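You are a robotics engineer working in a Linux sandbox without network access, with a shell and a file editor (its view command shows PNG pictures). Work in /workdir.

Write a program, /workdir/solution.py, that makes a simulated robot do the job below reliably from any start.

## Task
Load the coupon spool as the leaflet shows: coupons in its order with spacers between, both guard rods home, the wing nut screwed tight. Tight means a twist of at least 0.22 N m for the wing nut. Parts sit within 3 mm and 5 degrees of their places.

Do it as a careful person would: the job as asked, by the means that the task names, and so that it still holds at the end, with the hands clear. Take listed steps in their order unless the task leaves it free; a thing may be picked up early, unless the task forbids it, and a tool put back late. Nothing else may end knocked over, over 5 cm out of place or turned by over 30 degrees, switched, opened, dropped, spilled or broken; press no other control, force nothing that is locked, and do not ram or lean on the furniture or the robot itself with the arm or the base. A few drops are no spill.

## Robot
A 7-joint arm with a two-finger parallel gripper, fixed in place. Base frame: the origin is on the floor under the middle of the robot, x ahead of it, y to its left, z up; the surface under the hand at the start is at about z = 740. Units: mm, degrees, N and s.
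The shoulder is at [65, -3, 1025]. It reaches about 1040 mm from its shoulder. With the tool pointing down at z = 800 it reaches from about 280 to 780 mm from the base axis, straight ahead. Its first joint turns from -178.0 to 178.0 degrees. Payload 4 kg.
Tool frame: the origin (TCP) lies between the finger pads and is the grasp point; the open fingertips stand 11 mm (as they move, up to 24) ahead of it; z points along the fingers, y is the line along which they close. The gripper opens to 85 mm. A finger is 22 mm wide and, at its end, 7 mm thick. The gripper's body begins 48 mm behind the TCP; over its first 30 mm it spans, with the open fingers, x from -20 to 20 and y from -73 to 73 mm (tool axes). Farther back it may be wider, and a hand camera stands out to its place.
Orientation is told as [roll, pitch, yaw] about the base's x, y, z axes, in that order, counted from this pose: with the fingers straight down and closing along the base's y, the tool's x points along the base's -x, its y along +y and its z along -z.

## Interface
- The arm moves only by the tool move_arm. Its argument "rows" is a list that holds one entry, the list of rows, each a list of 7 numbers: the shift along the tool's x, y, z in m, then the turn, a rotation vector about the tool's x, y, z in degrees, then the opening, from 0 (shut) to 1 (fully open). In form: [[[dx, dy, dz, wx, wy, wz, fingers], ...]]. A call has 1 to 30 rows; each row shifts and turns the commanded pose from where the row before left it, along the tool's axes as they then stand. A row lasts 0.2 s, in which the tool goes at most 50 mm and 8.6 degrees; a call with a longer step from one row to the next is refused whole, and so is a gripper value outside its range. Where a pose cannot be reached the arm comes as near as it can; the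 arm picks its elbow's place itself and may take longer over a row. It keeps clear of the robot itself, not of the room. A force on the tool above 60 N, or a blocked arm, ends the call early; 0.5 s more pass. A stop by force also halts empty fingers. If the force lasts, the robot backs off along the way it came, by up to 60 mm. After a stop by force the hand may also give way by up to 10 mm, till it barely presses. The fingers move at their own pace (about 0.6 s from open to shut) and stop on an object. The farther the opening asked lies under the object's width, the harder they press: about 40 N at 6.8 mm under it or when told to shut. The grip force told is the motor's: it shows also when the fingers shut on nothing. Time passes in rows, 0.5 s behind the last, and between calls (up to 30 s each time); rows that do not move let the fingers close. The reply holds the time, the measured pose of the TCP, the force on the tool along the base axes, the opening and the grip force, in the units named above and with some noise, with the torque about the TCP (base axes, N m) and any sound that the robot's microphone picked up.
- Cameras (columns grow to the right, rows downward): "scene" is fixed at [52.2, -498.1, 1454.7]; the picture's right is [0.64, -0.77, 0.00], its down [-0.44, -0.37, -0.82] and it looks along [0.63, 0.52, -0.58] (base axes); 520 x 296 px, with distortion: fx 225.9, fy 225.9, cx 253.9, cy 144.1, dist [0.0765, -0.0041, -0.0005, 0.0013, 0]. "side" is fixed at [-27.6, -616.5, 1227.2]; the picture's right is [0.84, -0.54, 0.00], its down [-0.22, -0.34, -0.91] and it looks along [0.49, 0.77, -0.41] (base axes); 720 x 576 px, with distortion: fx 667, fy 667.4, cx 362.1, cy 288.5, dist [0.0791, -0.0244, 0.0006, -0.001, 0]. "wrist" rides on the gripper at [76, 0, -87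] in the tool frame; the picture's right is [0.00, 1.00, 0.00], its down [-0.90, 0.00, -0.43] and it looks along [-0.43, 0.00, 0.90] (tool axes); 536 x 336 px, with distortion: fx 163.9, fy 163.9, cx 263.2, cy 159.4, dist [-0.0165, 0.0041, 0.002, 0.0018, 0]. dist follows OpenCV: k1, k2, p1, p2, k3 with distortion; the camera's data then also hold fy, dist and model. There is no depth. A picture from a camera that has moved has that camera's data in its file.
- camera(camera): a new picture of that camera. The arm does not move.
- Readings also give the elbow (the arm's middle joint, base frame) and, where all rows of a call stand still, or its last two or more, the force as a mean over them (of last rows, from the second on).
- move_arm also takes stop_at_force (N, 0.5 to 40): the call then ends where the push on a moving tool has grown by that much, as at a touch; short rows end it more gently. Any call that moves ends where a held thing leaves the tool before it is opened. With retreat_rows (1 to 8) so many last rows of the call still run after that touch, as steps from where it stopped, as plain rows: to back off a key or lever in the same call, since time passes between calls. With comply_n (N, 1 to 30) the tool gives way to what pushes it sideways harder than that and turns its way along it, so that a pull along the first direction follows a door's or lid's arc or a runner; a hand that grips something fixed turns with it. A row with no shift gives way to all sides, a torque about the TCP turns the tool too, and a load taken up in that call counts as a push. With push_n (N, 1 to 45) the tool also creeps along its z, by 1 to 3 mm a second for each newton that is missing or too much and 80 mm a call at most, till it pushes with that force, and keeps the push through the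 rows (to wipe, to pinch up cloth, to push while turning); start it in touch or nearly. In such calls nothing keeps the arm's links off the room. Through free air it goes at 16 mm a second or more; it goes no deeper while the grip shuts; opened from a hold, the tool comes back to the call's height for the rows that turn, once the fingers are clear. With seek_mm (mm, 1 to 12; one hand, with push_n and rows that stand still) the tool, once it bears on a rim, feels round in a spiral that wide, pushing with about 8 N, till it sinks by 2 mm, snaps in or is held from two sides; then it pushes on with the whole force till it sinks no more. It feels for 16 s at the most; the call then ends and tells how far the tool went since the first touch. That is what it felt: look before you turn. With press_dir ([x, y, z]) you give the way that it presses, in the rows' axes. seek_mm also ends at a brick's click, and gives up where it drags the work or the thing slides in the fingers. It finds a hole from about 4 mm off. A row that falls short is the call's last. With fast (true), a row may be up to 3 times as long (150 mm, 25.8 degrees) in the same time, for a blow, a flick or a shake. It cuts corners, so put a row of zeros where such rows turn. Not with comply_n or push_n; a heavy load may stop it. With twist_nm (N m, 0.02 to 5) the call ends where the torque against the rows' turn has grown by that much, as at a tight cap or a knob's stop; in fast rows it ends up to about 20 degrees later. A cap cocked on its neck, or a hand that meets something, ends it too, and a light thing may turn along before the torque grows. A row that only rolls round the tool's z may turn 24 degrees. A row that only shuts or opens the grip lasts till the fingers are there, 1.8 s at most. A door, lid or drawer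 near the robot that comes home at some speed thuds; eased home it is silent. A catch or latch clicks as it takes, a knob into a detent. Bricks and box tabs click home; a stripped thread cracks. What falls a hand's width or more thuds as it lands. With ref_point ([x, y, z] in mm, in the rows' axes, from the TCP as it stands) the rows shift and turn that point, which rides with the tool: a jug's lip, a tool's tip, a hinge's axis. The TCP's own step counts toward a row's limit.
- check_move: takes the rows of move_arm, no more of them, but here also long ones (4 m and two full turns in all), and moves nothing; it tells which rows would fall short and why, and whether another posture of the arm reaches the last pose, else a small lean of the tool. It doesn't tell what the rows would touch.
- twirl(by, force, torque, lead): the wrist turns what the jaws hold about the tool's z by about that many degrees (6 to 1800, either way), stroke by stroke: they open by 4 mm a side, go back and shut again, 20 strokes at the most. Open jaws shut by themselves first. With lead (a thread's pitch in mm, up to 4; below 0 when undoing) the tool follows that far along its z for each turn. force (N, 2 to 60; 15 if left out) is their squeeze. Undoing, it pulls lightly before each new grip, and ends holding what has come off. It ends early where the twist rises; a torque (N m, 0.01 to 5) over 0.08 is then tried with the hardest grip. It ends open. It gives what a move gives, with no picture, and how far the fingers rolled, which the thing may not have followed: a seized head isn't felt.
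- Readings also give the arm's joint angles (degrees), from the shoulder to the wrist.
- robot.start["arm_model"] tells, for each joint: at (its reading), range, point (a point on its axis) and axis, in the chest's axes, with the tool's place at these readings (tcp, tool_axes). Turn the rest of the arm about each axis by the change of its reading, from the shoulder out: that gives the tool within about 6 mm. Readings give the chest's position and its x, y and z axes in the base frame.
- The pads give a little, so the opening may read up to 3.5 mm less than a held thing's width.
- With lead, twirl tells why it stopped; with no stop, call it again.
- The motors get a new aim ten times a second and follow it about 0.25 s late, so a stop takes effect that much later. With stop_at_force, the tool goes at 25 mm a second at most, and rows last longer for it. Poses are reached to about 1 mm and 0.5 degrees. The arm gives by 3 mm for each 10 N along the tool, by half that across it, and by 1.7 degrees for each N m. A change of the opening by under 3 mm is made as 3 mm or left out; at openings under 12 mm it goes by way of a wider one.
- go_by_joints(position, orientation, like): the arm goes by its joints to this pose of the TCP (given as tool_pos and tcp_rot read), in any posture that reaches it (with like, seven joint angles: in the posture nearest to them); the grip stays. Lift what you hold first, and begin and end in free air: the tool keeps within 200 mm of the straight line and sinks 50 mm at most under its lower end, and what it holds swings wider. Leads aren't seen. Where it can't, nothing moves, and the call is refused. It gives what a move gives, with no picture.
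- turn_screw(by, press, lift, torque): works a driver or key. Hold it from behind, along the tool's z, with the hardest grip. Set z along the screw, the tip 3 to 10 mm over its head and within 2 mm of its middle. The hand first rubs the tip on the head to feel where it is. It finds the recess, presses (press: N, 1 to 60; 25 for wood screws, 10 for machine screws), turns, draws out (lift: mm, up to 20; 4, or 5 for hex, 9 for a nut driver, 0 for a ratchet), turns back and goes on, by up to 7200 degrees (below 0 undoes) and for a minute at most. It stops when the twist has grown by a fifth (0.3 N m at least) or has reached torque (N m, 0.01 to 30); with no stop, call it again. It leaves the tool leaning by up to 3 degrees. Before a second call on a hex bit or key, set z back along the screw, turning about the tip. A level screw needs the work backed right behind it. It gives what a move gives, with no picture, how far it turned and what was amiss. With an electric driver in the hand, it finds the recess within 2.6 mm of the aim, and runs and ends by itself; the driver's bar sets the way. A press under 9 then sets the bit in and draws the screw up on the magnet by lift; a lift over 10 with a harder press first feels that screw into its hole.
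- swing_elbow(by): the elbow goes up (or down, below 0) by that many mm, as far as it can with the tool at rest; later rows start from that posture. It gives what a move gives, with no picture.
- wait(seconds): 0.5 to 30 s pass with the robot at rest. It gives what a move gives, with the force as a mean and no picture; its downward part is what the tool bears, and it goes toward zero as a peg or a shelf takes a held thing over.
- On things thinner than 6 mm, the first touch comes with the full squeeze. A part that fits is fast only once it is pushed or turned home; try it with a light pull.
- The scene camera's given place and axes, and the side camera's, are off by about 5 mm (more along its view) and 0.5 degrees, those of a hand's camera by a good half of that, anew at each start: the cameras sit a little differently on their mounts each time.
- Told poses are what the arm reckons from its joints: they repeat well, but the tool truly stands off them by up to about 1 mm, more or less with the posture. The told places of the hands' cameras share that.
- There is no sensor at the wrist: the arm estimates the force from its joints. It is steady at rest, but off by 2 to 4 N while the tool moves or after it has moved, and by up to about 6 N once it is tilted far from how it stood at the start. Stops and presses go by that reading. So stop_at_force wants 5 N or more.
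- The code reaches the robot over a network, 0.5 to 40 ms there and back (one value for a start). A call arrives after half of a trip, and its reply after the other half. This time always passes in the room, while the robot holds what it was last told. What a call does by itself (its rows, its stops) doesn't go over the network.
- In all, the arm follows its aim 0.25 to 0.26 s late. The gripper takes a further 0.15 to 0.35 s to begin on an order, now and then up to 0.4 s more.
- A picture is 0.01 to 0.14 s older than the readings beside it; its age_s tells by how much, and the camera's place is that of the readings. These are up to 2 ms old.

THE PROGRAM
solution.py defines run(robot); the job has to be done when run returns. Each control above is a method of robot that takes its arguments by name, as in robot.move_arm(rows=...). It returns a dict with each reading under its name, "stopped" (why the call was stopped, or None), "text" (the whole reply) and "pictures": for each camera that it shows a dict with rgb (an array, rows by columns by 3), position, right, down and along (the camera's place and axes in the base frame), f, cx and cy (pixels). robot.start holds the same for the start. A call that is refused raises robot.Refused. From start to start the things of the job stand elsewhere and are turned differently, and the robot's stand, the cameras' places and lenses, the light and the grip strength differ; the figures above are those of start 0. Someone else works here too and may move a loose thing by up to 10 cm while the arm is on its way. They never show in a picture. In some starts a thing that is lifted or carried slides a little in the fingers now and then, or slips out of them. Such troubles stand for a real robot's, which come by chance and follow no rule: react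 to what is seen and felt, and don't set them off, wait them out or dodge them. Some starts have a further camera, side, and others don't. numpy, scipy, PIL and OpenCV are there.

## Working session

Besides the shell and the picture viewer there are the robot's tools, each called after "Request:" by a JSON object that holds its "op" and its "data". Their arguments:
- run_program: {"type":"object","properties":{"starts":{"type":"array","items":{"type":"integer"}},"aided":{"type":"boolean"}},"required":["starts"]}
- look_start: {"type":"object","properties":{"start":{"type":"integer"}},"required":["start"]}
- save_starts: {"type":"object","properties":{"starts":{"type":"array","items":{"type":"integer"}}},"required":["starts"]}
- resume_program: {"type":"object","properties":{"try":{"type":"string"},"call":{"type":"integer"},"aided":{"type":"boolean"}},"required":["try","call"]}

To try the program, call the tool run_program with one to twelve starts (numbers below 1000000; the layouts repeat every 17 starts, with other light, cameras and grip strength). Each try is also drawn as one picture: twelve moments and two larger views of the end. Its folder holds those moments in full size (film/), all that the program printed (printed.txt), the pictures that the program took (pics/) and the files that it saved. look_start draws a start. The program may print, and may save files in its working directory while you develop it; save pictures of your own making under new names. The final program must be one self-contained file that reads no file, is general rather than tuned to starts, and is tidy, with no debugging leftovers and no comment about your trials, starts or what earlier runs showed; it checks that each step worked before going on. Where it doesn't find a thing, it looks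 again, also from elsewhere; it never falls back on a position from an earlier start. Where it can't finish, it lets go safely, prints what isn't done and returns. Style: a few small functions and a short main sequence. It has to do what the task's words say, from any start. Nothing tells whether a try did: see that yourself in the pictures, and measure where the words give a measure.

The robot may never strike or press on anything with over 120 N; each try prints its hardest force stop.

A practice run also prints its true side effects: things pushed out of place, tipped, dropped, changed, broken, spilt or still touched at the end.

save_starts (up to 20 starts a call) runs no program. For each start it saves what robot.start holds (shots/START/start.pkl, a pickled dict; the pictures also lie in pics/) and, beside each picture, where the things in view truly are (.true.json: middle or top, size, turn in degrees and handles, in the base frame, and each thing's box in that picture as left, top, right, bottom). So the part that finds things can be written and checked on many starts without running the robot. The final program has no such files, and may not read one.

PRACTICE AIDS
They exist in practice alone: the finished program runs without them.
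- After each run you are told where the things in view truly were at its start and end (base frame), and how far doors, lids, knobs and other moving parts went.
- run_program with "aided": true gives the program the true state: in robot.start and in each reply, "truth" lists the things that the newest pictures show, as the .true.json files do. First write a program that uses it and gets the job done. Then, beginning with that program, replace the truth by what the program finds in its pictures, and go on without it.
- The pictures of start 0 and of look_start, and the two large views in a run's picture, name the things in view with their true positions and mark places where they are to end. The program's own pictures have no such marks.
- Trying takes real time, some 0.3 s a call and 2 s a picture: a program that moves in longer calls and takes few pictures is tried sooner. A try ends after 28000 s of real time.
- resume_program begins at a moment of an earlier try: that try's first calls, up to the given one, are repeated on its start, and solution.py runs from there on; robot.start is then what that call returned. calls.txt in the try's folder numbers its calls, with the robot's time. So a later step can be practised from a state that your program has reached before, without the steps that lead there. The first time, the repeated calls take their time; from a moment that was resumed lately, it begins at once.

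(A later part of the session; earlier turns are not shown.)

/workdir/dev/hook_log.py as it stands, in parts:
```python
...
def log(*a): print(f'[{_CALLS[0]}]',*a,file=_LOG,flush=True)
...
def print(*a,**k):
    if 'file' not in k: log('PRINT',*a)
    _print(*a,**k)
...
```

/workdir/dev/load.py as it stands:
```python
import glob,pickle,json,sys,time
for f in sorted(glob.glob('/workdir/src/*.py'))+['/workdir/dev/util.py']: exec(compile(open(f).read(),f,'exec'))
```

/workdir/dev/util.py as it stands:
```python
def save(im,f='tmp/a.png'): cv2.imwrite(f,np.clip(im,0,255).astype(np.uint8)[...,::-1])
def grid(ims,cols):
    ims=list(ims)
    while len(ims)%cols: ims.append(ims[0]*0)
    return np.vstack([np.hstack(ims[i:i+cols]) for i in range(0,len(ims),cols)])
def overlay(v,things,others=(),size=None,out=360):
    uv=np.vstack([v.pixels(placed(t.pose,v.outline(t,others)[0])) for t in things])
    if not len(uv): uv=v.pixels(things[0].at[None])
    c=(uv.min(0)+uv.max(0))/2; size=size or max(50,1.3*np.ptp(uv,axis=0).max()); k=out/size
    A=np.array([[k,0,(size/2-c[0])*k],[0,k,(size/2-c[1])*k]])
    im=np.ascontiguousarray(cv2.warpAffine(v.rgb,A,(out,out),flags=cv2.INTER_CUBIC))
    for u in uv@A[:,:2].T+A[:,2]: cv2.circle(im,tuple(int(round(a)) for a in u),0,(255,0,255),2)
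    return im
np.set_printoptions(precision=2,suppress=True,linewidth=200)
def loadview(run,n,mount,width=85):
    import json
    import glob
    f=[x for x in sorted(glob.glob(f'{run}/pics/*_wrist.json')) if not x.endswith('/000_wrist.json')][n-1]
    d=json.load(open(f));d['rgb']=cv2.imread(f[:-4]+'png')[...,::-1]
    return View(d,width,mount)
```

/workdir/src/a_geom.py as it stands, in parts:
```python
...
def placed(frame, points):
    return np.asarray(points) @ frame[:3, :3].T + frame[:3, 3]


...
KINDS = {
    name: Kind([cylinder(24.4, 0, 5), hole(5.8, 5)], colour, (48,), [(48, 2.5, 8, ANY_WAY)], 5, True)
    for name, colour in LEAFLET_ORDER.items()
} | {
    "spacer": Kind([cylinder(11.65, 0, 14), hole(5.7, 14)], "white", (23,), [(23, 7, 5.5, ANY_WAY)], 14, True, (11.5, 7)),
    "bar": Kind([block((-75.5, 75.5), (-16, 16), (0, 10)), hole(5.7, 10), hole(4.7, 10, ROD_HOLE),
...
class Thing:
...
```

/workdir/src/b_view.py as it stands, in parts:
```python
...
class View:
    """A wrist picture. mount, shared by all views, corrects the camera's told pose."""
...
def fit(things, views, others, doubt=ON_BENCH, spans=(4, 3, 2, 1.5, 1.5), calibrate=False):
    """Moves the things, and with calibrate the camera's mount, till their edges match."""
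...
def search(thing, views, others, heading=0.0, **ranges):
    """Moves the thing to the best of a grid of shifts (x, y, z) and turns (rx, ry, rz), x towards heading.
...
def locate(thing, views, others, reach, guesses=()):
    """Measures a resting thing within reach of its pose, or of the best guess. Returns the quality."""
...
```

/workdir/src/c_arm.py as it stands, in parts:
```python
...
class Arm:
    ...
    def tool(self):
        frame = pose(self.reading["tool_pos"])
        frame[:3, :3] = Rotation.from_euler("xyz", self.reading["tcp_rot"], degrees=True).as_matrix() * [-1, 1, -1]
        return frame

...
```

```bash
cd /workdir && awk '/> fit_part scaled/{f=1} f' runs/022_start0/log.txt | grep -v "    mv" | cut -c1-170 | head -42; echo; grep -B4 "fell short" runs/022_start1/log.txt | cut -c1-200 | head -24
```

```text
[69] > fit_part scaled False
[69] > pick scaled
[69] > plan_grip scaled
[69] < plan_grip Grip(width=48, middle=2.5, depth=8, way=315, lean=0)
[71]   q scaled 0.74 at [555.27 397.46 762.  ] tilt 0.0 yaw -0.3 err [1.27 0.46 0.51] true tilt 0 yaw 98.0 
[73]   q scaled 0.79 at [554.21 396.7  762.  ] tilt 0.0 yaw -0.3 err [ 0.21 -0.3   0.51] true tilt 0 yaw 98.0 
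[77] > line_up
[79]   q base 0.74 at [473.82 111.27 740.  ] tilt 0.0 yaw -95.9 err [-1.18  0.26 -0.25] true tilt 0 yaw -95.0 
[79]   q scaled 0.63 at [500.07 154.84 932.28] tilt 4.0 yaw -31.9 err [1.25 0.88 0.78] true tilt 0 yaw 67.0 HELD
[82]   q base 0.83 at [474.23 111.14 740.  ] tilt 0.0 yaw -95.7 err [-0.77  0.13 -0.25] true tilt 0 yaw -95.0 
[83] < line_up 60
[83] > lower 60
[85] < lower False
[85] > line_up
[87]   q base 0.74 at [473.64 110.94 740.  ] tilt 0.0 yaw -95.6 err [-1.37 -0.07 -0.25] true tilt 0 yaw -95.0 
[87]   q scaled 0.45 at [498.53 154.18 931.65] tilt 0.5 yaw -32.0 err [0.51 0.18 0.16] true tilt 4 yaw 67.0 HELD
[87]   q scaled 0.60 at [498.93 154.29 931.9 ] tilt 0.2 yaw -32.1 err [0.94 0.29 0.41] true tilt 4 yaw 67.0 HELD
[87] > line_up
[89]   q base 0.71 at [474.04 111.12 740.  ] tilt 0.0 yaw -95.6 err [-0.96  0.12 -0.25] true tilt 0 yaw -95.0 
[89]   q scaled 0.46 at [498.61 154.38 932.57] tilt 0.8 yaw -32.1 err [0.57 0.38 0.08] true tilt 4 yaw 67.0 HELD
[89]   q scaled 0.54 at [498.92 154.45 932.71] tilt 0.1 yaw -32.1 err [0.93 0.45 0.22] true tilt 4 yaw 67.0 HELD
[89] > put_back
[91] > let_go
[93] PRINT Trouble with the scaled: the scaled would not go on
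[93] > survey 1
[113] found base[475, 111, 740] board[477, 343, 740] holder[493, -148, 740] leaflet[691, 15, 740] spacer[364, 30, 740] brass[388, 373, 762] spacer[283, -126, 740] coated[
[113] > fit_part scaled True
[113] > confirm scaled
[115]   q base 0.69 at [474.22 110.73 740.  ] tilt 0.0 yaw -95.5 err [-0.78 -0.27 -0.25] true tilt 0 yaw -95.0 
[115]   q scaled 0.52 at [477.6 112.3 789. ] tilt 0.0 yaw -91.4 err [ -75.4  -283.71   27.51] true tilt 0 yaw 99.0 
[117]   q base 0.86 at [474.59 110.3  740.  ] tilt 0.0 yaw -95.4 err [-0.41 -0.7  -0.25] true tilt 0 yaw -95.0 
[117]   q scaled 0.62 at [473.32 114.52 789.  ] tilt 0.0 yaw -92.1 err [ -79.68 -281.48   27.51] true tilt 0 yaw 99.0 
[117] < confirm True
[117] > fit_part spacer False
[117] > pick spacer
[117] > plan_grip spacer
[117] < plan_grip Grip(width=23, middle=7, depth=5.5, way=285, lean=-8)
[119]   q spacer 0.91 at [301.58  61.88 740.  ] tilt 0.0 yaw -0.2 err [-0.42 -0.12  0.01] true tilt 0 yaw 104.0 
[119]   q base 0.99 at [474.42 111.09 740.  ] tilt 0.0 yaw -95.3 err [-0.58  0.09 -0.25] true tilt 0 yaw -95.0 
[121]   q spacer 0.94 at [302.22  61.75 740.  ] tilt 0.0 yaw -1.1 err [ 0.22 -0.25  0.01] true tilt 0 yaw 104.0 
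[125] > line_up
[127]   q base 0.86 at [474.64 110.98 740.  ] tilt 0.0 yaw -95.4 err [-0.36 -0.02 -0.25] true tilt 0 yaw -95.0 

[248]     mv 5  [770.3, 212.1, 944.6] [0.1, -24.2, 34.6] F [0.9, 1.3, -1.8] w 15.6 26.2 j [19, 49, 15, 55, -25, 56, -146] t 356.4 
[248] > line_up
[249]     mv 30  [422.8, 325.4, 1085.8] [-1.7, -24.7, -167.4] F [2.4, 2.0, -1.0] w 15.6 26.1 j [29, 44, -17, 40, -2, 118, -32] t 362.0 
[250]     mv 10  [423.2, 324.7, 1086.5] [-1.6, -24.2, -166.3] F [3.4, 0.4, -0.2] w 15.6 26.3 j [30, 44, -17, 40, -2, 118, -31] t 362.8 
[250] PRINT Trouble with the rod: the arm fell short of its aim
--
[281]     mv 4  [436.5, 321.7, 1039.0] [-0.8, -23.0, -65.1] F [1.5, -0.1, -1.0] w 15.6 25.8 j [43, 35, -19, 65, 29, 96, 54] t 408.5 
[281] < lower False
[281] > line_up
[282]     mv 15  [447.5, 288.9, 1084.9] [-1.3, -23.6, -113.3] F [2.1, -0.9, -1.8] w 15.6 25.8 j [49, 43, 21, 42, -2, 118, 35] t 411.5 
[282] PRINT Trouble with the rod: the arm fell short of its aim
--
[303] found base[469, 370, 740] board[337, 584, 740] holder[762, 244, 740] leaflet[693, 530, 740] nut[577, 357, 740] rod[755, 272, 876] 
[303] > fit_part rod True
[303] > line_up
[304]     mv 11  [443.8, 326.2, 1085.4] [-1.5, -18.2, -136.5] F [1.1, 1.2, -0.7] w 15.6 26.0 j [38, 44, -6, 37, 3, 118, 1] t 446.2 
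[304] PRINT Trouble with the rod: the arm fell short of its aim
--
[326] found base[469, 369, 740] board[335, 585, 740] holder[762, 244, 740] leaflet[693, 531, 740] nut[576, 357, 740] rod[755, 272, 876] 
[326] > fit_part rod True
[326] > line_up
[327]     mv 13  [436.8, 334.4, 1085.1] [-1.5, -18.2, -136.0] F [0.3, 2.3, -1.6] w 15.6 26.0 j [40, 44, -3, 37, 1, 117, 1] t 482.1 
[327] PRINT Trouble with the rod: the arm fell short of its aim
--
```

```bash
cd /workdir && cat > dev/tw.py <<'EOF'
import sys,re,numpy as np
on=False;w=[];out=[]
for l in open(sys.argv[1]+'/log.txt'):
    if '> tighten' in l: on=True
    if not on: continue
    m=re.search(r'wait T \[(.*?)\]',l)
    if m: w.append(float(m.group(1).split(',')[2])); continue
    if w: out.append(f'T{np.mean(w):.2f}({len(w)})'); w=[]
    m=re.search(r'mv \d+ .*?\[(.*?)\] \[(.*?)\] F.* w ([\d.]+) ',l)
    if m: out.append(f"y{float(m.group(2).split(',')[2]):.0f}w{float(m.group(3)):.0f}")
    m=re.search(r'q (\w+) ([\d.]+) at \[(.*?)\] tilt .* yaw (\S+) err \[(.*?)\] true tilt (\S+) yaw (\S+)',l)
    if m: out.append(f"<{m.group(1)} q{m.group(2)} {m.group(4)}/{m.group(7)}"+(f" z{float(m.group(3).split()[2]):.1f} e{float(m.group(5).split()[2]):.1f}" if m.group(1)=='nut' else '')+">")
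    if '> stroke' in l or 'PRINT' in l: print(' '.join(out)); out=[l.split()[0]]
    if 'PRINT' in l: print(l.strip()); 
    if 'PRINT' in l and len(sys.argv)<3: break
print(' '.join(out))
EOF
python3 dev/tw.py runs/022_start3 | tail -8; echo; python3 dev/tw.py runs/022_start4 | (head -3; tail -4); echo; grep -B12 -A3 "PRINT Trouble with the spacer" runs/022_start3/log.txt | cut -c1-200;  grep "found" runs/022_start3/log.txt | head -3 | cut -c1-420
```

```text
[548] y-64w18 T-0.09(3) y-109w18 T-0.30(3) y-154w18 T-0.12(3) y161w18 T-0.10(3) y131w18 T-0.16(3) y131w55 <base q0.64 44.2/-136.0> <bar q0.78 44.1/44.0> <nut q0.72 131.9/-49.0 z877.3 e-0.7> y-48w55 y-48w18
[572] y-63w18 T-0.11(3) y-108w18 T-0.14(3) y-153w18 T-0.00(14) y162w18 T-0.14(3) y131w18 T-0.19(3) y131w54 <base q0.62 44.0/-136.0> <bar q0.79 44.1/44.0> <nut q0.72 129.1/130.0 z876.6 e-0.4> y-51w54 y-51w18
[607] y-66w18 T-0.02(3) y-111w18 T-0.11(3) y-156w18 T-0.13(3) y159w18 T-0.19(3) y131w18 T0.02(14) y131w54 <base q0.62 44.1/-136.0> <bar q0.79 44.1/44.0> <nut q0.69 132.1/-49.0 z875.7 e-0.3> y-48w54 y-48w18
[642] y-63w18 T-0.31(3) y-108w18 T-0.05(3) y-153w18 T0.04(14) <base q0.76 43.8/-136.0> <bar q0.78 44.1/44.0> y171w18 T-0.01(3) y131w18 T-0.07(3) y131w54 <base q0.64 43.9/-136.0> <bar q0.80 43.8/44.0> <nut q0.74 131.1/130.0 z875.0 e-1.0> y-49w54 y-49w18
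[678] y-64w18 T0.03(14) y-105w18 T-0.16(3) y-149w18 T0.02(14) y168w18 T-0.12(3) y132w18 T0.12(14) <base q0.62 44.0/-136.0> <bar q0.69 42.0/42.0> y131w54 <base q0.63 44.1/-136.0> <bar q0.79 41.9/42.0> <nut q0.75 161.0/-19.0 z873.8 e-1.2> y-19w54 y-19w18
[736] y-34w18 T-0.03(3) y-78w18 T0.03(14) y-120w18 T0.17(14) <base q0.78 43.9/-136.0> <bar q0.92 40.6/41.0> y-132w18 T0.73(14) <base q0.29 39.5/-146.0>
[787] PRINT Trouble with the nut: the base is not where it was
[787]

y-142w54 <base q0.95 -122.8/-123.0> <bar q0.96 -122.4/58.0> <nut q0.72 30.7/31.0 z882.7 e-0.3> y-149w54 y-149w54 y-149w18
[317] y-164w18 T0.04(3) y151w18 T0.02(3) y118w18 T-0.03(3) y118w54 <base q0.73 -122.7/-123.0> <bar q0.78 -122.8/57.0> <nut q0.79 -61.2/-61.0 z882.3 e-0.7> y-61w54 y-61w18
[333] y-76w18 T0.00(3) y-121w18 T0.15(14) y-162w18 T0.02(3) y154w18 T0.07(3) y118w18 T0.14(14) y118w54 <base q0.79 -122.6/-123.0> <bar q0.80 -122.8/57.0> <nut q0.75 -60.6/120.0 z881.1 e-0.9> y-60w54 y-60w18

[53] > fit_part spacer False
[53] > pick spacer
[53] > plan_grip spacer
[53] < plan_grip Grip(width=23, middle=7, depth=5.5, way=300, lean=0)
[54]     mv 13  [313.3, 133.6, 942.8] [0.0, 0.0, -150.0] F [0.1, 0.8, -0.4] w 63.2 0.1 j [54, 5, 29, 123, -3, 52, 6] t 89.0 
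[55]   q spacer 0.87 at [313.12 133.36 740.  ] tilt 0.0 yaw 0.1 err [0.12 0.36 0.01] true tilt 0 yaw -68.0 
[56]     mv 6  [312.6, 133.3, 797.6] [0.1, 0.0, -149.9] F [0.0, 1.1, 0.6] w 39.1 0.0 j [42, 26, 19, 136, -23, 21, 27] t 90.8 
[57]   q spacer 0.09 at [316.28 135.66 740.  ] tilt 0.0 yaw 0.0 err [-51.72 -25.34   0.01] true tilt 0 yaw -68.0 
[57]   q spacer 0.22 at [324.28 130.23 751.5 ] tilt 89.8 yaw -147.5 err [-47.48 -24.86   4.52] true tilt 0 yaw -68.0 
[57]   q spacer 0.22 at [324.28 130.23 751.5 ] tilt 89.8 yaw -147.5 err [-47.48 -24.86   4.52] true tilt 0 yaw -68.0 
[57]   q spacer 0.22 at [324.28 130.23 751.5 ] tilt 89.8 yaw -147.5 err [-47.48 -24.86   4.52] true tilt 0 yaw -68.0 
[57]   q spacer 0.18 at [316.59 136.07 743.46] tilt 16.8 yaw -2.1 err [-50.29 -23.23   3.17] true tilt 0 yaw -68.0 
[57] PRINT Trouble with the spacer: the spacer is not where it was
[57] > survey 1
[58]     mv 16  [70.2, 306.3, 1059.8] [0.1, 20.0, -92.1] F [0.4, 0.6, 0.6] w 84.7 0.0 j [86, -14, -1, 119, 0, 55, 1] t 94.7 
[60]     mv 10  [265.0, 227.1, 1060.1] [-0.3, 20.1, -132.0] F [1.0, 2.6, 0.4] w 84.7 0.0 j [70, -16, 16, 120, 7, 55, -8] t 97.2 
[21] found base[405, 434, 740] board[129, 537, 740] leaflet[483, 578, 740] bar[274, 307, 740] 
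[29] found base[407, 428, 740] board[133, 535, 740] holder[625, 269, 740] leaflet[483, 571, 740] copper[149, 476, 762] spacer[445, 241, 740] spacer[407, 133, 740] brass[54, 483, 762] spacer[519, 192, 740] coated[191, 549, 762] spacer[398, 264, 740] aluminium[96, 556, 762] spacer[313, 134, 740] bar[277, 301, 740] nut[492, 362, 740] scaled[138, 628, 762] rod[599, 280, 876] rod[656, 262, 876] 
[79] found base[407, 428, 740] board[132, 534, 740] holder[625, 269, 740] leaflet[482, 571, 740] spacer[407, 133, 740] spacer[398, 265, 740] brass[54, 483, 762] spacer[519, 192, 740] coated[191, 549, 762] spacer[445, 241, 740] aluminium[96, 556, 762] spacer[400, 176, 740] bar[277, 301, 740] nut[493, 360, 740] scaled[139, 627, 762] rod[599, 280, 876] rod[656, 262, 876] 
```

```bash
cd /workdir && python3 dev/tw.py runs/022_start4 | tail -3; echo;  python3 dev/tw.py runs/022_start3 | head -5; awk '/^\[7[78][0-9]\]/' runs/022_start3/log.txt | cut -c1-180 | tail -28; python3 -c "
import cv2,numpy as np
a=cv2.imread('runs/022_start0/tiles0.jpg'); cv2.imwrite('tmp/a.png',a[480:1200])"
```

```text
[683] y-46w18 T0.11(3) y-90w19 T0.42(14) <base q0.88 -122.8/-123.0> <bar q0.66 -126.4/54.0> y-91w54 <base q0.94 -122.9/-123.0> <bar q0.71 -126.2/54.0> <nut q0.73 -61.0/-60.0 z874.9 e-0.1>
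[705] PRINT The spool is loaded and its nut is tight.
[705]

y-129w54 <base q0.89 44.1/-136.0> <bar q0.95 46.6/47.0> <nut q0.80 46.9/47.0 z883.1 e0.1> y-133w54 y-133w54 y-133w18
[337] y-148w18 T-0.06(3) y167w18 T-0.04(3) y131w18 T-0.04(3) y131w54 <base q0.66 44.1/-136.0> <bar q0.77 44.4/44.0> <nut q0.71 130.8/-49.0 z882.1 e-0.9> y-50w54 y-49w18
[353] y-64w18 T-0.14(3) y-109w18 T-0.11(3) y-154w18 T-0.16(3) y161w18 T-0.09(3) y131w18 T-0.24(3) y131w54 <base q0.67 44.2/-136.0> <bar q0.76 44.2/44.0> <nut q0.76 131.6/131.0 z880.8 e-1.2> y-48w54 y-48w18
[377] y-63w18 T-0.10(3) y-109w18 T-0.18(3) y-154w18 T-0.17(3) y161w18 T-0.17(3) y131w18 T-0.14(3) y131w54 <base q0.66 44.3/-136.0> <bar q0.79 44.2/44.0> <nut q0.72 131.3/-49.0 z880.3 e-0.7> y-49w54 y-49w18
[401] y-64w18 T-0.23(3) y-109w18 T-0.07(3) y-154w18 T-0.07(3) y161w18 T-0.13(3) y131w18 T-0.06(3) y131w54 <base q0.66 44.3/-136.0> <bar q0.83 44.1/44.0> <nut q0.69 131.3/131.0 z880.1 e-0.9> y-49w54 y-49w18
[770]     wait T [-0.24, -0.11, 0.14] F [1.8, -0.5, 0.5]
[771]   q base 0.78 at [407.43 427.79 739.99] tilt 0.0 yaw 43.9 err [ 1.42 -1.22 -0.26] true tilt 0 yaw -136.0 
[771]   q bar 0.92 at [407.79 428.57 864.99] tilt 0.0 yaw 40.6 err [ 0.79 -0.43 -0.  ] true tilt 0 yaw 41.0 
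[772]     mv 3  [406.0, 429.8, 900.8] [-0.2, 0.2, -132.5] F [-3.3, 2.4, 0.8] w 18.3 37.7 j [54, 40, 5, 77, -4, 64, 0] t 1007.2 
[773]     wait T [-0.14, -0.25, 0.75] F [-3.1, 2.5, 0.1]
[774]     wait T [-0.17, -0.21, 0.74] F [-3.4, 2.2, 0.9]
[775]     wait T [-0.34, -0.17, 0.74] F [-2.7, 3.1, 0.0]
[776]     wait T [-0.28, -0.22, 0.74] F [-2.3, 3.7, 0.0]
[777]     wait T [-0.08, -0.27, 0.75] F [-3.1, 2.5, 0.0]
[778]     wait T [-0.32, -0.15, 0.74] F [-2.9, 2.8, 0.6]
[779]     wait T [-0.29, -0.2, 0.73] F [-2.2, 3.8, 0.0]
[780]     wait T [-0.15, -0.26, 0.72] F [-2.8, 2.9, 0.0]
[781]     wait T [-0.25, -0.19, 0.75] F [-3.1, 2.5, 0.8]
[782]     wait T [-0.35, -0.16, 0.73] F [-2.2, 3.7, -0.1]
[783]     wait T [-0.14, -0.25, 0.72] F [-3.3, 2.4, 0.6]
[784]     wait T [-0.37, -0.14, 0.72] F [-2.3, 3.6, -0.1]
[785]     wait T [-0.12, -0.25, 0.73] F [-3.0, 2.6, -0.1]
[786]     wait T [-0.36, -0.15, 0.71] F [-2.3, 3.6, -0.1]
[787]   q base 0.29 at [406.93 423.49 739.99] tilt 0.0 yaw 39.5 err [ 1.92 -6.53 -0.26] true tilt 0 yaw -146.0 
[787] PRINT Trouble with the nut: the base is not where it was
[788]     mv 1  [407.6, 428.4, 901.1] [-0.1, 0.2, -134.2] F [-0.6, 1.9, -1.0] w 29.9 0.0 j [54, 40, 6, 77, -4, 64, -2] t 1022.4 
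[788] > survey 1
[789]     mv 15  [71.0, 305.7, 1059.9] [0.0, 20.2, -92.1] F [1.0, 1.6, 0.0] w 85.3 0.0 j [78, -14, -7, 119, -4, 55, 4] t 1026.0 
```

View /workdir/tmp/a.png

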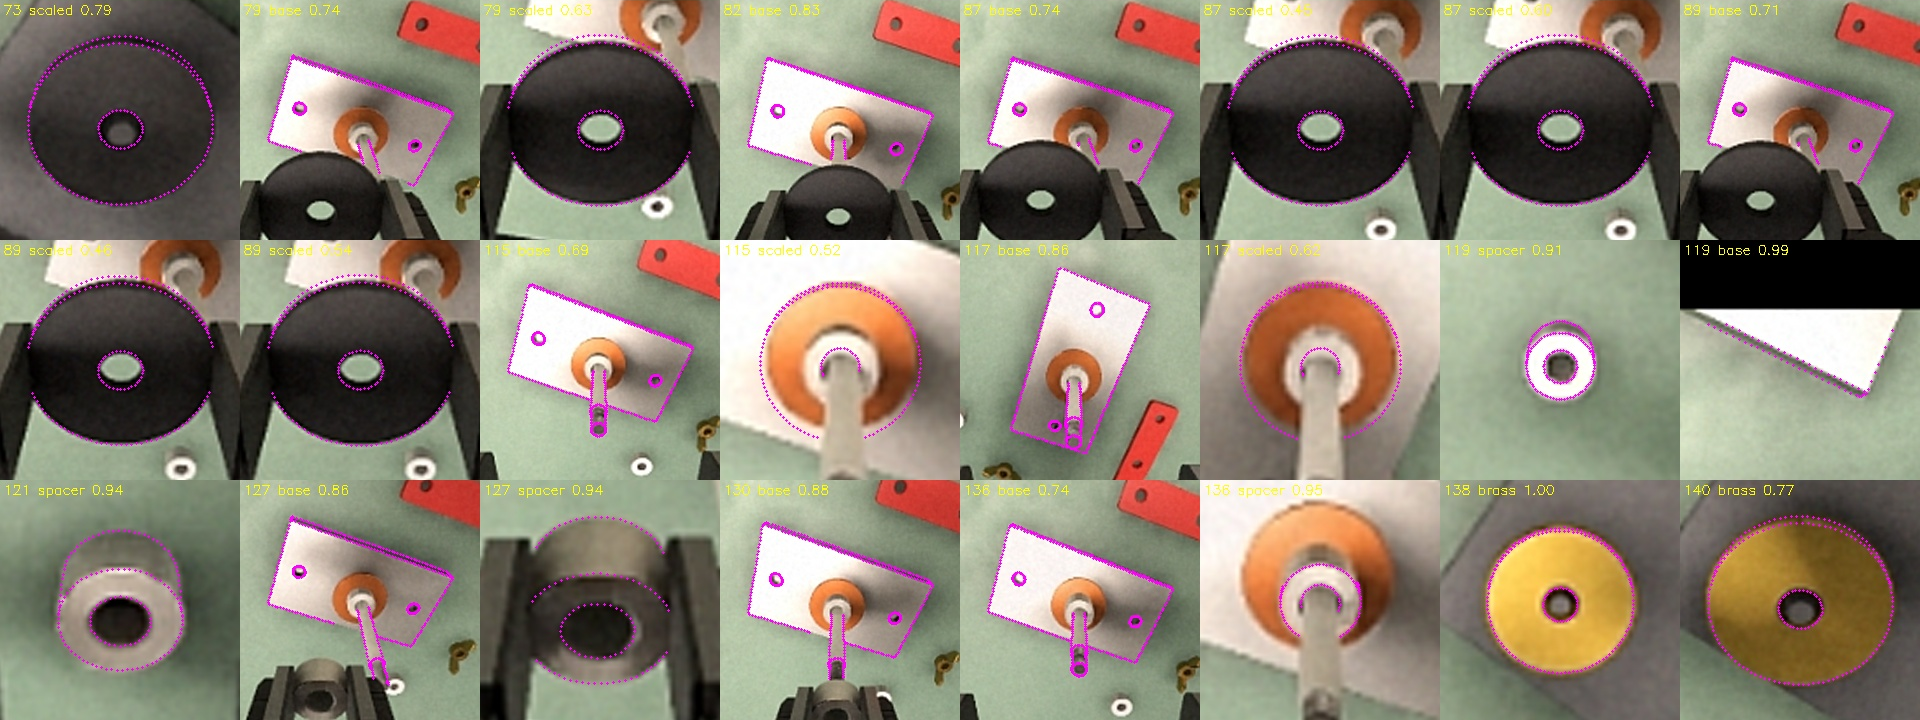

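```bash
cd /workdir && cat > dev/pics.py <<'EOF'
exec(open('/workdir/dev/load.py').read())
def nm(t): return t['name'].split()[0] if t['name'].endswith('coupon') else t['name'].split()[-1]
def mid(name):
    pts=np.vstack([s.points for s in KINDS[name].solids]); return (pts.min(0)+pts.max(0))/2
def pics(run): return pickle.load(open(run+'/pics.pkl','rb'))
def view_of(p,held=True):
    pic={**p['pic'],'rgb':cv2.imdecode(p['pic']['rgb'],1)}
    return View(pic,p['width'],p['mount'].copy(),held and p['held'] and Thing(*p['held']))
def truth_of(p,name,at):
    c=[t for t in p['truth'] if nm(t)==name]
    return min(c,key=lambda t:norm(np.array(t['centre'])-at)) if c else None
EOF
cat > tmp/t3.py <<'EOF'
exec(open('dev/pics.py').read())
for run in sorted(glob.glob('runs/02[12]_*')):
    last=None;out=[]
    for p in pics(run):
        h=p['held']
        if h and (last is None or last[0]!=h[0]):
            v=view_of(p); L=v.load[0]; c=placed(L.pose,mid(L.name)); t=truth_of(p,L.name,c)
            if t:
                e=v.tool[:3,:3].T@(t['centre']-c); out.append(f"{L.name[:3]}{p['call']}({e[0]:.1f},{e[1]:.1f},{e[2]:.1f}|{t['tilt']})")
        last=h
    print(run,' '.join(out))
EOF
python3 tmp/t3.py; for s in 3 4; do grep -E "q bar|> (lower|let_go|stroke|fit_part)" runs/022_start$s/log.txt | awk '/fit_part bar/{f=1} f' | sed -E 's/ at .*tilt 0.0 yaw/ /; s/err.*true tilt/tt/' | head -34 | tr '\n' ';' | tr -s ' '; echo; echo; done; python3 -c "
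import pickle;p=pickle.load(open('runs/022_start4/pics.pkl','rb'))[30];print(p['truth'][0])"
```

```text
runs/021_start0 
runs/021_start1 cop38(-1.0,-0.4,-0.2|0) spa59(-1.5,-0.7,-0.2|0) sca78(-3.6,-0.6,2.4|4) spa97(-1.7,-0.5,-0.2|0) bra116(-1.8,-0.6,0.1|0) spa135(-1.5,-1.0,-0.4|0) coa154(-1.9,-0.2,-0.4|0) spa173(-1.1,-0.7,-0.3|0) alu192(-1.5,0.3,-0.0|0) spa211(-1.3,-0.7,0.1|0) bar230(-0.7,0.1,0.1|0) rod249(3.3,-0.3,2.1|4) rod314(6.4,-0.5,3.0|6)
runs/021_start2 cop37(-0.8,-0.5,-0.5|1) spa56(-1.2,-0.5,-0.1|0) sca75(-3.3,-0.4,1.7|5) spa94(-0.9,-0.3,0.2|0) bra113(-2.7,-0.0,2.0|2) spa132(-1.9,-0.8,-0.2|0) coa151(-0.6,-0.4,-0.1|0) spa170(-1.2,-0.4,-0.1|0) alu189(-1.1,-0.6,-0.6|0) spa208(-4.2,-0.7,7.4|8) bar227(-0.8,-0.2,1.6|0) rod246(-0.0,0.4,-0.6|2)
runs/022_start0 cop39(-0.4,-0.4,0.6|0) spa60(-0.1,-0.0,-0.3|0) sca79(-0.2,0.6,0.3|0) spa127(-1.1,-0.0,-0.3|0) bra146(0.6,-0.1,0.4|0) spa165(-0.2,-0.6,0.2|0) coa184(-0.1,0.1,0.1|0) spa203(-0.7,-0.3,0.2|0) alu222(0.3,0.1,0.2|0) spa243(-0.3,0.2,0.1|0) bar264(0.2,0.5,-0.2|0) rod286(-2.7,-0.6,0.3|3) rod308(-2.3,-0.7,0.3|1) nut327(0.2,-0.5,-0.4|0)
runs/022_start1 cop39(-1.6,-0.3,-0.6|1) spa58(-1.5,-0.2,-0.4|0) sca77(-4.1,-0.3,1.7|3) spa96(-1.9,0.2,-0.1|0) bra115(-1.5,-0.5,0.2|0) spa134(-1.3,-0.3,-0.3|0) coa153(-1.4,0.4,-0.5|1) spa172(-1.3,-0.5,-0.2|0) alu191(-1.6,-0.3,-0.3|1) spa210(-1.2,0.2,0.2|0) bar230(-0.5,-0.2,-0.4|0) rod253(-1.4,-1.0,-4.3|46)
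runs/022_start3 cop40(-1.3,-0.9,-0.3|0) spa94(-1.0,-1.2,0.0|0) sca113(-1.7,-1.0,3.4|2) spa132(-1.0,-0.6,-0.1|0) bra151(-0.4,-0.8,0.3|0) spa170(-1.0,-0.5,-0.5|0) coa189(-0.7,-0.9,-0.7|0) spa208(-0.5,-0.7,-0.4|0) alu227(-0.2,0.1,1.7|0) spa247(-0.7,-0.8,-0.1|0) bar266(-0.9,-1.2,0.5|0) rod285(-3.5,-0.9,-0.1|2) rod304(-3.0,0.1,-0.2|3) nut323(-0.3,-0.2,-0.6|0)
runs/022_start4 cop40(-1.0,0.1,-0.4|0) spa59(-0.6,0.4,-0.4|0) sca78(-2.8,0.9,1.6|6) spa97(-1.5,0.2,0.1|0) bra116(-0.9,1.6,-0.4|0) spa135(-1.3,0.5,-0.2|0) coa154(-1.7,0.3,-0.5|0) spa173(-1.1,0.6,-0.1|0) alu192(-0.9,0.7,-0.6|0) spa211(-1.2,0.1,0.2|0) bar230(-0.8,-0.5,-0.3|0) rod249(2.7,0.3,-6.4|1) rod284(1.7,0.8,-7.7|2) nut303(-0.2,0.5,-0.1|0)
[256] > fit_part bar False;[258] q bar 1.00 -86.6 tt 0 yaw 93.0 ;[260] q bar 0.94 -86.6 tt 0 yaw 93.0 ;[266] q bar 0.84 at [365.39 453.81 925.11] tilt 1.0 yaw -132.5 tt 0 yaw 48.0 HELD;[270] > lower 180;[271] > let_go;[275] q bar 0.91 47.5 tt 0 yaw 48.0 ;[275] > fit_part rod False;[285] q bar 0.87 47.3 tt 0 yaw 48.0 ;[288] q bar 0.85 47.4 tt 0 yaw 48.0 ;[289] > lower 330;[290] > let_go;[294] q bar 0.79 47.4 tt 2 yaw 47.0 ;[294] > fit_part rod False;[304] q bar 0.95 47.5 tt 2 yaw 47.0 ;[307] q bar 0.94 47.4 tt 2 yaw 47.0 ;[308] > lower 315;[309] > let_go;[313] q bar 0.89 46.8 tt 0 yaw 47.0 ;[313] > fit_part nut False;[323] q bar 0.74 46.8 tt 0 yaw 47.0 ;[326] q bar 0.79 46.7 tt 0 yaw 47.0 ;[327] > lower 0;[328] > let_go;[332] q bar 0.93 46.5 tt 0 yaw 47.0 ;[334] q bar 0.95 46.6 tt 0 yaw 47.0 ;[337] > stroke;[351] q bar 0.77 44.4 tt 0 yaw 44.0 ;[353] > stroke;[375] q bar 0.76 44.2 tt 0 yaw 44.0 ;[377] > stroke;[399] q bar 0.79 44.2 tt 0 yaw 44.0 ;[401] > stroke;[423] q bar 0.83 44.1 tt 0 yaw 44.0 ;

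[220] > fit_part bar False;[222] q bar 0.99 40.9 tt 0 yaw 41.0 ;[224] q bar 0.90 41.1 tt 0 yaw 41.0 ;[230] q bar 0.85 at [517.48 417.62 923.82] tilt 0.6 yaw 60.2 tt 0 yaw 60.0 HELD;[234] > lower 180;[235] > let_go;[239] q bar 0.92 -119.3 tt 0 yaw 61.0 ;[239] > fit_part rod False;[249] q bar 0.97 -119.1 tt 0 yaw 61.0 ;[252] q bar 0.94 -119.2 tt 0 yaw 61.0 ;[253] > lower 75;[257] q bar 0.94 -120.4 tt 0 yaw 60.0 ;[260] q bar 0.95 -120.4 tt 0 yaw 60.0 ;[261] > lower 75;[265] q bar 0.99 -121.5 tt 0 yaw 58.0 ;[268] q bar 0.96 -121.5 tt 0 yaw 58.0 ;[269] > lower 75;[270] > let_go;[274] q bar 0.88 -121.1 tt 1 yaw 59.0 ;[274] > fit_part rod False;[284] q bar 0.90 -121.4 tt 1 yaw 59.0 ;[287] q bar 0.92 -120.9 tt 1 yaw 59.0 ;[288] > lower 90;[289] > let_go;[293] q bar 0.76 -122.3 tt 0 yaw 58.0 ;[293] > fit_part nut False;[303] q bar 0.92 -122.0 tt 0 yaw 58.0 ;[306] q bar 0.89 -122.0 tt 0 yaw 58.0 ;[307] > lower 150;[308] > let_go;[312] q bar 0.91 -122.4 tt 0 yaw 58.0 ;[314] q bar 0.96 -122.4 tt 0 yaw 58.0 ;[317] > stroke;[331] q bar 0.78 -122.8 tt 0 yaw 57.0 ;

{'name': 'spool base', 'centre': [561.0, 392.0, 817.0], 'size': [160.0, 84.0, 155.0], 'yaw': -123.0, 'tilt': 0, 'foot_top_z': [740.0, 895.0]}
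```

```bash
cd /workdir && awk '/> fit_part scaled/{f=1} /> fit_part spacer/{f=0} f' runs/022_start4/log.txt | cut -c1-185 | head -24;  awk '/> fit_part rod/{f=1} f' runs/022_start4/log.txt | cut -c1-185 | head -50; grep -h "< plan_grip" runs/022_start[0134]/log.txt | sed -E 's/.*width=([0-9]+).*lean=(.*)\)/\1:\2/' | tr '\n' ' '
```

```text
[68] > fit_part scaled False
[68] > pick scaled
[68] > plan_grip scaled
[68] < plan_grip Grip(width=48, middle=2.5, depth=8, way=345, lean=8)
[69]     mv 13  [350.7, 615.1, 937.0] [0.0, 8.0, -105.1] F [0.0, -0.2, 0.1] w 85.1 0.0 j [64, 51, 1, 47, -2, 74, 12] t 112.7 
[70]   q scaled 0.65 at [353.18 619.05 762.  ] tilt 0.0 yaw 0.2 err [0.18 2.05 0.51] true tilt 0 yaw 120.0 
[70]   q scaled 0.65 at [353.15 619.05 762.  ] tilt 0.0 yaw 0.4 err [0.15 2.05 0.51] true tilt 0 yaw 120.0 
[70]   q scaled 0.65 at [353.15 619.05 762.  ] tilt 0.0 yaw 0.4 err [0.15 2.05 0.51] true tilt 0 yaw 120.0 
[70]   q scaled 0.80 at [353.29 619.58 769.06] tilt 7.6 yaw 0.2 err [0.43 2.88 7.55] true tilt 0 yaw 120.0 
[70]   q scaled 0.80 at [353.29 619.58 769.06] tilt 7.6 yaw 0.2 err [0.43 2.88 7.55] true tilt 0 yaw 120.0 
[71]     mv 5  [352.9, 618.2, 817.7] [0.0, 7.8, -104.6] F [-0.1, -0.1, -0.1] w 64.2 0.1 j [64, 58, 2, 56, -4, 59, 13] t 114.4 
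[72]   q scaled 0.46 at [353.68 620.28 769.06] tilt 7.6 yaw -0.6 err [0.83 3.58 7.55] true tilt 0 yaw 120.0 
[72]   q scaled 0.60 at [352.24 618.   762.  ] tilt 0.0 yaw 0.5 err [-0.76  1.    0.51] true tilt 0 yaw 120.0 
[72]   q scaled 0.60 at [352.24 618.   762.  ] tilt 0.0 yaw 0.5 err [-0.76  1.    0.51] true tilt 0 yaw 120.0 
[72]   q scaled 0.60 at [352.24 618.   762.  ] tilt 0.0 yaw 0.5 err [-0.76  1.    0.51] true tilt 0 yaw 120.0 
[72]   q scaled 0.75 at [352.99 618.92 763.71] tilt 5.8 yaw 0.6 err [-0.03  2.17  2.2 ] true tilt 0 yaw 120.0 
[72]   q scaled 0.75 at [352.99 618.92 763.71] tilt 5.8 yaw 0.6 err [-0.03  2.17  2.2 ] true tilt 0 yaw 120.0 
[73]     mv 2  [352.7, 617.7, 809.2] [0.0, 7.9, -104.6] F [-0.1, -0.1, -0.6] w 64.2 0.1 j [64, 58, 2, 57, -4, 57, 13] t 115.5 
[74]     mv 7 {'stop_at_force': 7} [352.8, 617.9, 780.2] [0.0, 7.8, -104.6] F [-0.2, 0.0, -0.2] w 64.2 0.1 j [64, 60, 1, 58, -3, 54, 14] t 117.4 
[75]     mv 1  [352.9, 617.4, 781.1] [0.1, 8.3, -104.5] F [-0.1, -0.1, -0.1] w 50.2 22.7 j [64, 60, 1, 59, -3, 53, 14] t 118.5 
[76]     mv 5  [353.3, 617.5, 826.2] [0.0, 8.0, -104.5] F [-0.7, 0.4, -0.7] w 50.2 22.6 j [64, 57, 1, 56, -3, 59, 13] t 120.1 
[76] > line_up
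[77]     mv 13  [534.3, 434.3, 950.1] [-2.2, 13.8, -150.0] F [-0.3, -0.3, -0.9] w 50.2 22.2 j [49, 40, 13, 69, -9, 58, -6] t 123.3 
[78]   q base 0.84 at [561.09 392.95 740.  ] tilt 0.0 yaw -122.9 err [ 0.09  0.95 -0.25] true tilt 0 yaw -123.0 
[239] > fit_part rod False
[239] > pick rod
[239] > plan_grip rod
[239] < plan_grip Grip(width=16, middle=9, depth=7, way=345, lean=16)
[240]     mv 11  [691.8, 208.9, 946.7] [-0.2, 16.2, -169.0] F [0.8, -1.0, -0.8] w 55.9 0.0 j [24, 42, 10, 66, -6, 56, -4] t 344.6 
[241]   q rod 0.81 at [697.78 209.78 876.  ] tilt 0.0 yaw -64.5 err [ 2.78  0.78 -0.  ] true tilt 1 yaw 116.0 
[241]   q holder 0.67 at [706.37 183.35 740.  ] tilt 0.0 yaw -64.0 err [ 0.37  1.35 -0.  ] true tilt 0 yaw -64.0 
[242]     mv 2  [693.1, 209.1, 936.2] [0.2, 16.0, -169.4] F [0.2, -0.8, 1.0] w 31.9 0.0 j [25, 43, 11, 66, -6, 56, -4] t 345.6 
[243]   q rod 0.69 at [697.57 210.   876.  ] tilt 0.0 yaw -65.2 err [ 2.57  1.   -0.  ] true tilt 1 yaw 116.0 
[243]   q rod 0.03 at [683.65 216.45 748.  ] tilt 90.0 yaw 82.9 err [-68.9   14.62 -70.02] true tilt 1 yaw 116.0 
[243]   q rod 0.03 at [683.65 216.45 748.  ] tilt 90.0 yaw 82.9 err [-68.9   14.62 -70.02] true tilt 1 yaw 116.0 
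[243]   q rod 0.92 at [695.52 209.1  869.  ] tilt 1.5 yaw -65.3 err [-0.95  0.2  -6.98] true tilt 1 yaw 116.0 
[243]   q rod 0.92 at [695.52 209.1  869.  ] tilt 1.5 yaw -65.3 err [-0.95  0.2  -6.98] true tilt 1 yaw 116.0 
[244]     mv 2  [691.0, 208.1, 925.3] [0.2, 16.0, -170.2] F [0.7, -1.3, -0.8] w 31.9 0.1 j [25, 43, 11, 68, -6, 54, -5] t 346.8 
[245]     mv 7 {'stop_at_force': 7} [691.5, 208.9, 896.9] [0.2, 16.0, -170.2] F [-1.1, -0.4, 0.4] w 31.9 0.1 j [25, 44, 11, 70, -6, 50, -5] t 348.8 
[246]     mv 1  [691.6, 208.9, 897.2] [0.1, 16.0, -170.2] F [-1.2, -0.3, 0.6] w 15.6 17.7 j [25, 44, 11, 70, -6, 50, -5] t 349.9 
[247]     mv 5  [691.1, 208.2, 942.4] [0.2, 16.0, -170.2] F [0.4, -0.5, -0.4] w 15.6 17.9 j [25, 42, 11, 66, -6, 56, -5] t 351.5 
[247] > line_up
[248]     mv 14  [482.0, 336.0, 1085.4] [-1.0, 16.4, -153.2] F [-0.5, -0.6, -0.6] w 15.6 17.8 j [43, 20, 5, 78, 1, 67, -12] t 354.9 
[249]   q base 1.00 at [560.85 393.18 739.99] tilt 0.0 yaw -122.9 err [-0.14  1.19 -0.26] true tilt 0 yaw -123.0 
[249]   q bar 0.97 at [560.72 393.05 864.99] tilt 0.0 yaw -119.1 err [ 0.72  1.05 -1.  ] true tilt 0 yaw 61.0 
[249]   q rod 0.92 at [ 485.23  338.23 1057.82] tilt 1.5 yaw -47.9 err [-1.14 -0.   -6.16] true tilt 1 yaw 133.0 HELD
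[250]     mv 3  [532.9, 335.8, 1055.9] [-1.4, 16.4, -153.3] F [0.3, -0.8, -0.1] w 15.6 17.6 j [40, 26, 7, 74, -2, 64, -7] t 356.2 
[251]     mv 3  [531.7, 336.1, 1042.2] [-1.4, 16.4, -153.3] F [-0.1, -0.5, -0.7] w 15.6 18.3 j [40, 26, 7, 76, -2, 62, -7] t 357.3 
[252]   q base 0.97 at [560.98 393.25 739.99] tilt 0.0 yaw -122.8 err [-0.01  1.25 -0.26] true tilt 0 yaw -123.0 
[252]   q bar 0.94 at [560.99 393.15 864.99] tilt 0.0 yaw -119.2 err [ 0.99  1.15 -1.  ] true tilt 0 yaw 61.0 
[253]     mv 2  [532.0, 336.3, 1039.7] [-1.4, 16.4, -153.3] F [1.1, -1.7, -0.4] w 15.6 17.9 j [40, 26, 7, 76, -2, 62, -7] t 358.6 
[253] < line_up 75
[253] > lower 75
[254]     mv 29 {'stop_at_force': 8} [529.4, 337.4, 931.3] [-1.3, 16.2, -153.3] F [-0.7, -2.9, -0.7] w 15.6 17.9 j [40, 31, 6, 88, -3, 44, -7] t 364.7 STOP stopped in row 25: the force 
[255]     mv 11  [532.6, 335.9, 1039.5] [-1.6, 16.6, -152.9] F [0.6, -0.9, -1.0] w 15.6 17.4 j [39, 26, 6, 77, -2, 61, -6] t 367.4 
[255] < lower False
[255] > line_up
[256]     mv 7  [483.0, 335.9, 1084.0] [-1.6, 16.6, -152.9] F [-0.8, -0.6, -0.7] w 15.6 18.1 j [43, 19, 5, 78, 0, 66, -11] t 369.4 
[257]   q base 0.98 at [560.88 393.1  739.99] tilt 0.0 yaw -122.9 err [-0.11  1.1  -0.26] true tilt 0 yaw -123.0 
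[257]   q bar 0.94 at [561.4  393.45 864.99] tilt 0.0 yaw -120.4 err [ 0.4   1.45 -1.  ] true tilt 0 yaw 60.0 
[257]   q rod 0.83 at [ 486.31  338.38 1057.41] tilt 2.8 yaw -47.5 err [-0.45 -0.1  -5.52] true tilt 3 yaw 134.0 HELD
[258]     mv 3  [531.2, 338.1, 1055.6] [-0.9, 17.7, -153.0] F [-0.4, -0.7, 0.5] w 15.6 18.0 j [40, 25, 5, 76, -1, 62, -8] t 370.8 
[259]     mv 3  [530.1, 338.7, 1041.3] [-0.9, 17.7, -153.0] F [0.6, -0.5, -0.3] w 15.6 17.3 j [40, 25, 5, 78, -1, 60, -8] t 371.9 
[260]   q base 0.98 at [561.02 393.23 739.99] tilt 0.0 yaw -122.8 err [ 0.03  1.23 -0.26] true tilt 0 yaw -123.0 
[260]   q bar 0.95 at [561.45 393.46 864.99] tilt 0.0 yaw -120.4 err [ 0.45  1.46 -1.  ] true tilt 0 yaw 60.0 
[261]     mv 2  [530.3, 338.6, 1039.0] [-1.0, 17.7, -153.0] F [-0.7, -1.1, -0.5] w 15.6 18.1 j [40, 25, 5, 78, -1, 59, -8] t 373.1 
[261] < line_up 75
[261] > lower 75
[262]     mv 29 {'stop_at_force': 8} [529.2, 337.7, 1005.9] [-1.2, 18.4, -153.1] F [0.1, -1.7, 1.4] w 15.6 17.9 j [40, 26, 5, 84, -1, 52, -8] t 376.2 STOP stopped in row 10: the force o
[263]     mv 4  [529.0, 337.8, 1038.0] [-0.9, 18.0, -153.0] F [1.3, -0.7, -0.6] w 15.6 17.1 j [40, 25, 5, 79, 0, 58, -8] t 377.6 
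[263] < lower False
[263] > line_up
[264]     mv 7  [480.4, 337.6, 1083.4] [-0.9, 18.0, -153.0] F [0.2, -0.6, 0.1] w 15.6 18.2 j [43, 18, 4, 80, 2, 64, -13] t 379.6 
[265]   q base 0.97 at [560.74 393.25 739.99] tilt 0.0 yaw -122.9 err [-0.25  1.25 -0.26] true tilt 0 yaw -123.0 
48:0 23:-8 48:0 23:-8 48:0 23:-8 48:0 23:0 48:0 23:-8 32:0 16:0 16:0 18:0 48:0 23:0 48:16 23:0 48:0 23:0 48:0 23:0 48:8 23:0 32:0 16:-24 48:0 23:0 23:0 48:0 23:0 48:0 23:0 48:0 23:0 48:0 23:0 32:0 16:0 16:8 18:0 48:0 23:0 48:8 23:0 48:0 23:0 48:0 23:0 48:0 23:0 32:0 16:16 16:16 18:8 
```

```bash
cd /workdir && for a in "021_start2 208" "021_start2 113" "021_start2 227" "022_start3 227"; do set -- $a; awk -v n=$2 '{split($1,a,/[][]/); if (a[2]>=n-7 && a[2]<=n+6) print}' runs/$1/log.txt | grep -E "q |w .* [1-9][0-9]\.[0-9] j|lower" | grep -v "q base" | cut -c1-150 | sed -E 's/F \[[^]]*\]//; s/ j \[.*//' | tr -s ' '; echo; done
```

```text
[202] q spacer 0.77 at [ 591.96 -255.34 745. ] tilt 8.0 yaw -3.3 err [ 2.3 -2.26 4.94] true tilt 0 yaw 104.0 
[205] mv 1 [592.2, -255.6, 770.7] [-0.1, 0.1, 131.3] w 23.2 34.4
[206] mv 5 [592.3, -256.0, 815.1] [-0.1, 0.1, 131.3] w 23.2 34.3
[207] mv 14 [617.8, -33.2, 942.6] [2.9, 7.7, -175.8] w 23.2 34.7
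[208] q spacer 0.57 at [621.8 -34.23 914.77] tilt 1.8 yaw 49.1 err [ 3.58 -0.18 5.78] true tilt 8 yaw 154.0 HELD
[208] q spacer 0.77 at [620.75 -34.5 909.69] tilt 12.0 yaw 49.7 err [ 1.29 -0.59 0.54] true tilt 8 yaw 154.0 HELD
[209] mv 3 [639.1, 21.7, 950.3] [2.8, -4.2, -175.6] w 23.2 34.7
[210] mv 3 [638.4, 20.9, 935.4] [2.9, -4.2, -175.6] w 23.2 34.7
[212] mv 2 [638.3, 20.9, 932.1] [2.9, -4.2, -175.6] w 23.2 34.9
[212] > lower 60
[213] mv 11 {'stop_at_force': 8} [638.5, 20.8, 886.1] [2.8, -4.1, -175.6] w 23.2 35.4
[213] < lower True

[107] q brass 0.63 at [535.36 383.86 762.04] tilt 0.0 yaw -1.2 err [ 1.36 -0.14 0.55] true tilt 0 yaw 82.0 
[107] q brass 0.63 at [535.38 383.89 762.04] tilt 0.0 yaw -1.8 err [ 1.38 -0.11 0.55] true tilt 0 yaw 82.0 
[107] q brass 0.63 at [535.38 383.89 762.04] tilt 0.0 yaw -1.8 err [ 1.38 -0.11 0.55] true tilt 0 yaw 82.0 
[107] q brass 0.78 at [536.39 385.03 764.52] tilt 1.4 yaw -2.7 err [2.42 0.98 3.03] true tilt 0 yaw 82.0 
[107] q brass 0.78 at [536.39 385.03 764.52] tilt 1.4 yaw -2.7 err [2.42 0.98 3.03] true tilt 0 yaw 82.0 
[110] mv 1 [536.1, 385.2, 780.7] [0.2, 0.2, -137.5] w 49.7 35.6
[111] mv 5 [536.2, 385.0, 825.9] [0.2, 0.2, -137.5] w 49.7 35.8
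[112] mv 18 [621.4, -33.3, 933.9] [1.4, 0.0, -175.3] w 49.7 35.8
[113] q brass 0.80 at [620.59 -34.29 915.89] tilt 1.3 yaw -40.1 err [ 1.6 -0.23 0.4 ] true tilt 2 yaw 45.0 HELD
[114] mv 3 [634.7, 19.8, 935.0] [0.1, 0.3, -175.7] w 49.7 35.8
[115] mv 3 [634.9, 19.6, 920.8] [0.1, 0.3, -175.7] w 49.7 35.9
[117] mv 2 [635.0, 19.5, 917.9] [0.1, 0.3, -175.7] w 49.7 35.9
[117] > lower 330
[118] mv 16 {'stop_at_force': 8} [635.6, 19.4, 847.9] [0.1, 0.3, -175.8] w 49.7 35.8
[118] < lower True

[221] q bar 0.95 at [444.8 79.75 739.95] tilt 0.0 yaw -81.4 err [ 0.8 0.75 -0.04] true tilt 0 yaw 99.0 
[224] mv 1 [444.4, 79.5, 764.7] [0.0, 0.1, -81.4] w 32.0 43.7
[225] mv 5 [444.7, 80.1, 810.3] [0.0, 0.1, -81.4] w 32.0 42.8
[226] mv 21 [620.3, -33.9, 941.5] [0.1, 0.1, 169.1] w 32.0 42.8
[227] q bar 0.82 at [620.48 -34.52 914.54] tilt 2.0 yaw 169.1 err [ 0.63 -0.43 -0.46] true tilt 0 yaw -11.0 HELD
[228] mv 3 [633.9, 18.5, 943.9] [-1.3, 1.8, 169.5] w 32.0 43.0
[229] mv 3 [632.9, 18.5, 930.4] [-1.3, 1.8, 169.5] w 32.0 43.3
[231] mv 2 [633.4, 19.6, 927.2] [-1.3, 1.8, 169.0] w 32.0 43.7
[231] > lower 180
[232] mv 8 {'stop_at_force': 8} [633.9, 18.8, 893.3] [-1.3, 1.8, 169.0] w 32.0 43.5
[232] < lower True

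[221] q aluminium 0.70 at [ 96.11 555.54 762. ] tilt 0.0 yaw -1.3 err [1.11 0.54 0.51] true tilt 0 yaw 150.0 
[224] mv 1 [96.6, 555.2, 777.6] [0.2, 0.0, -91.4] w 48.4 36.5
[225] mv 5 [96.2, 555.0, 822.6] [0.2, 0.0, -91.4] w 48.4 37.5
[226] mv 16 [431.9, 383.3, 946.9] [0.3, 0.0, -132.6] w 48.1 37.4
[227] q aluminium 0.84 at [433.65 384.85 930.95] tilt 0.7 yaw -42.6 err [1.62 0.85 1.46] true tilt 0 yaw 107.0 HELD
[228] mv 3 [405.6, 427.1, 932.8] [-0.1, -0.3, -132.7] w 48.1 36.6
[229] mv 3 [405.6, 426.2, 918.6] [-0.1, -0.3, -132.7] w 48.1 37.5
[231] mv 2 [405.7, 426.4, 915.7] [-0.1, -0.3, -132.7] w 48.1 37.3
[231] > lower 270
[232] mv 12 {'stop_at_force': 8} [406.5, 426.9, 864.5] [-0.1, -0.1, -132.7] w 48.1 37.5
[232] < lower True
```

```bash
cd /workdir && cat > tmp/t4.py <<'EOF'
exec(open('dev/pics.py').read())
ims=[]
def tile(run,call,name,held=False):
    p=[p for p in pics(run) if p['call']==call][0]; v=view_of(p)
    T=[Thing(*t) for t in p['things']]
    t=v.load[0] if held else min([t for t in T if t.name==name],key=lambda t:norm((t.at-v.tool[:3,3])[:2]))
    if not held: locate(t,[v],T,3)
    else: fit([t],[v],[],np.array([.8,.8,.3,.3,.3,2]),(2,1.5,1.5))
    a=overlay(v,[t],T,out=480); 
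    ims.append(a)
tile('runs/022_start0',140,'brass'); tile('runs/022_start0',73,'scaled'); tile('runs/022_start0',146,'brass',True); tile('runs/022_start4',243,'rod')
tile('runs/022_start0',121,'spacer'); tile('runs/022_start0',127,'spacer',True); tile('runs/022_start0',327,'nut',True); tile('runs/022_start0',286,'rod',True)
save(grid(ims,4))
EOF
python3 tmp/t4.py
```

```text
(no output)
```

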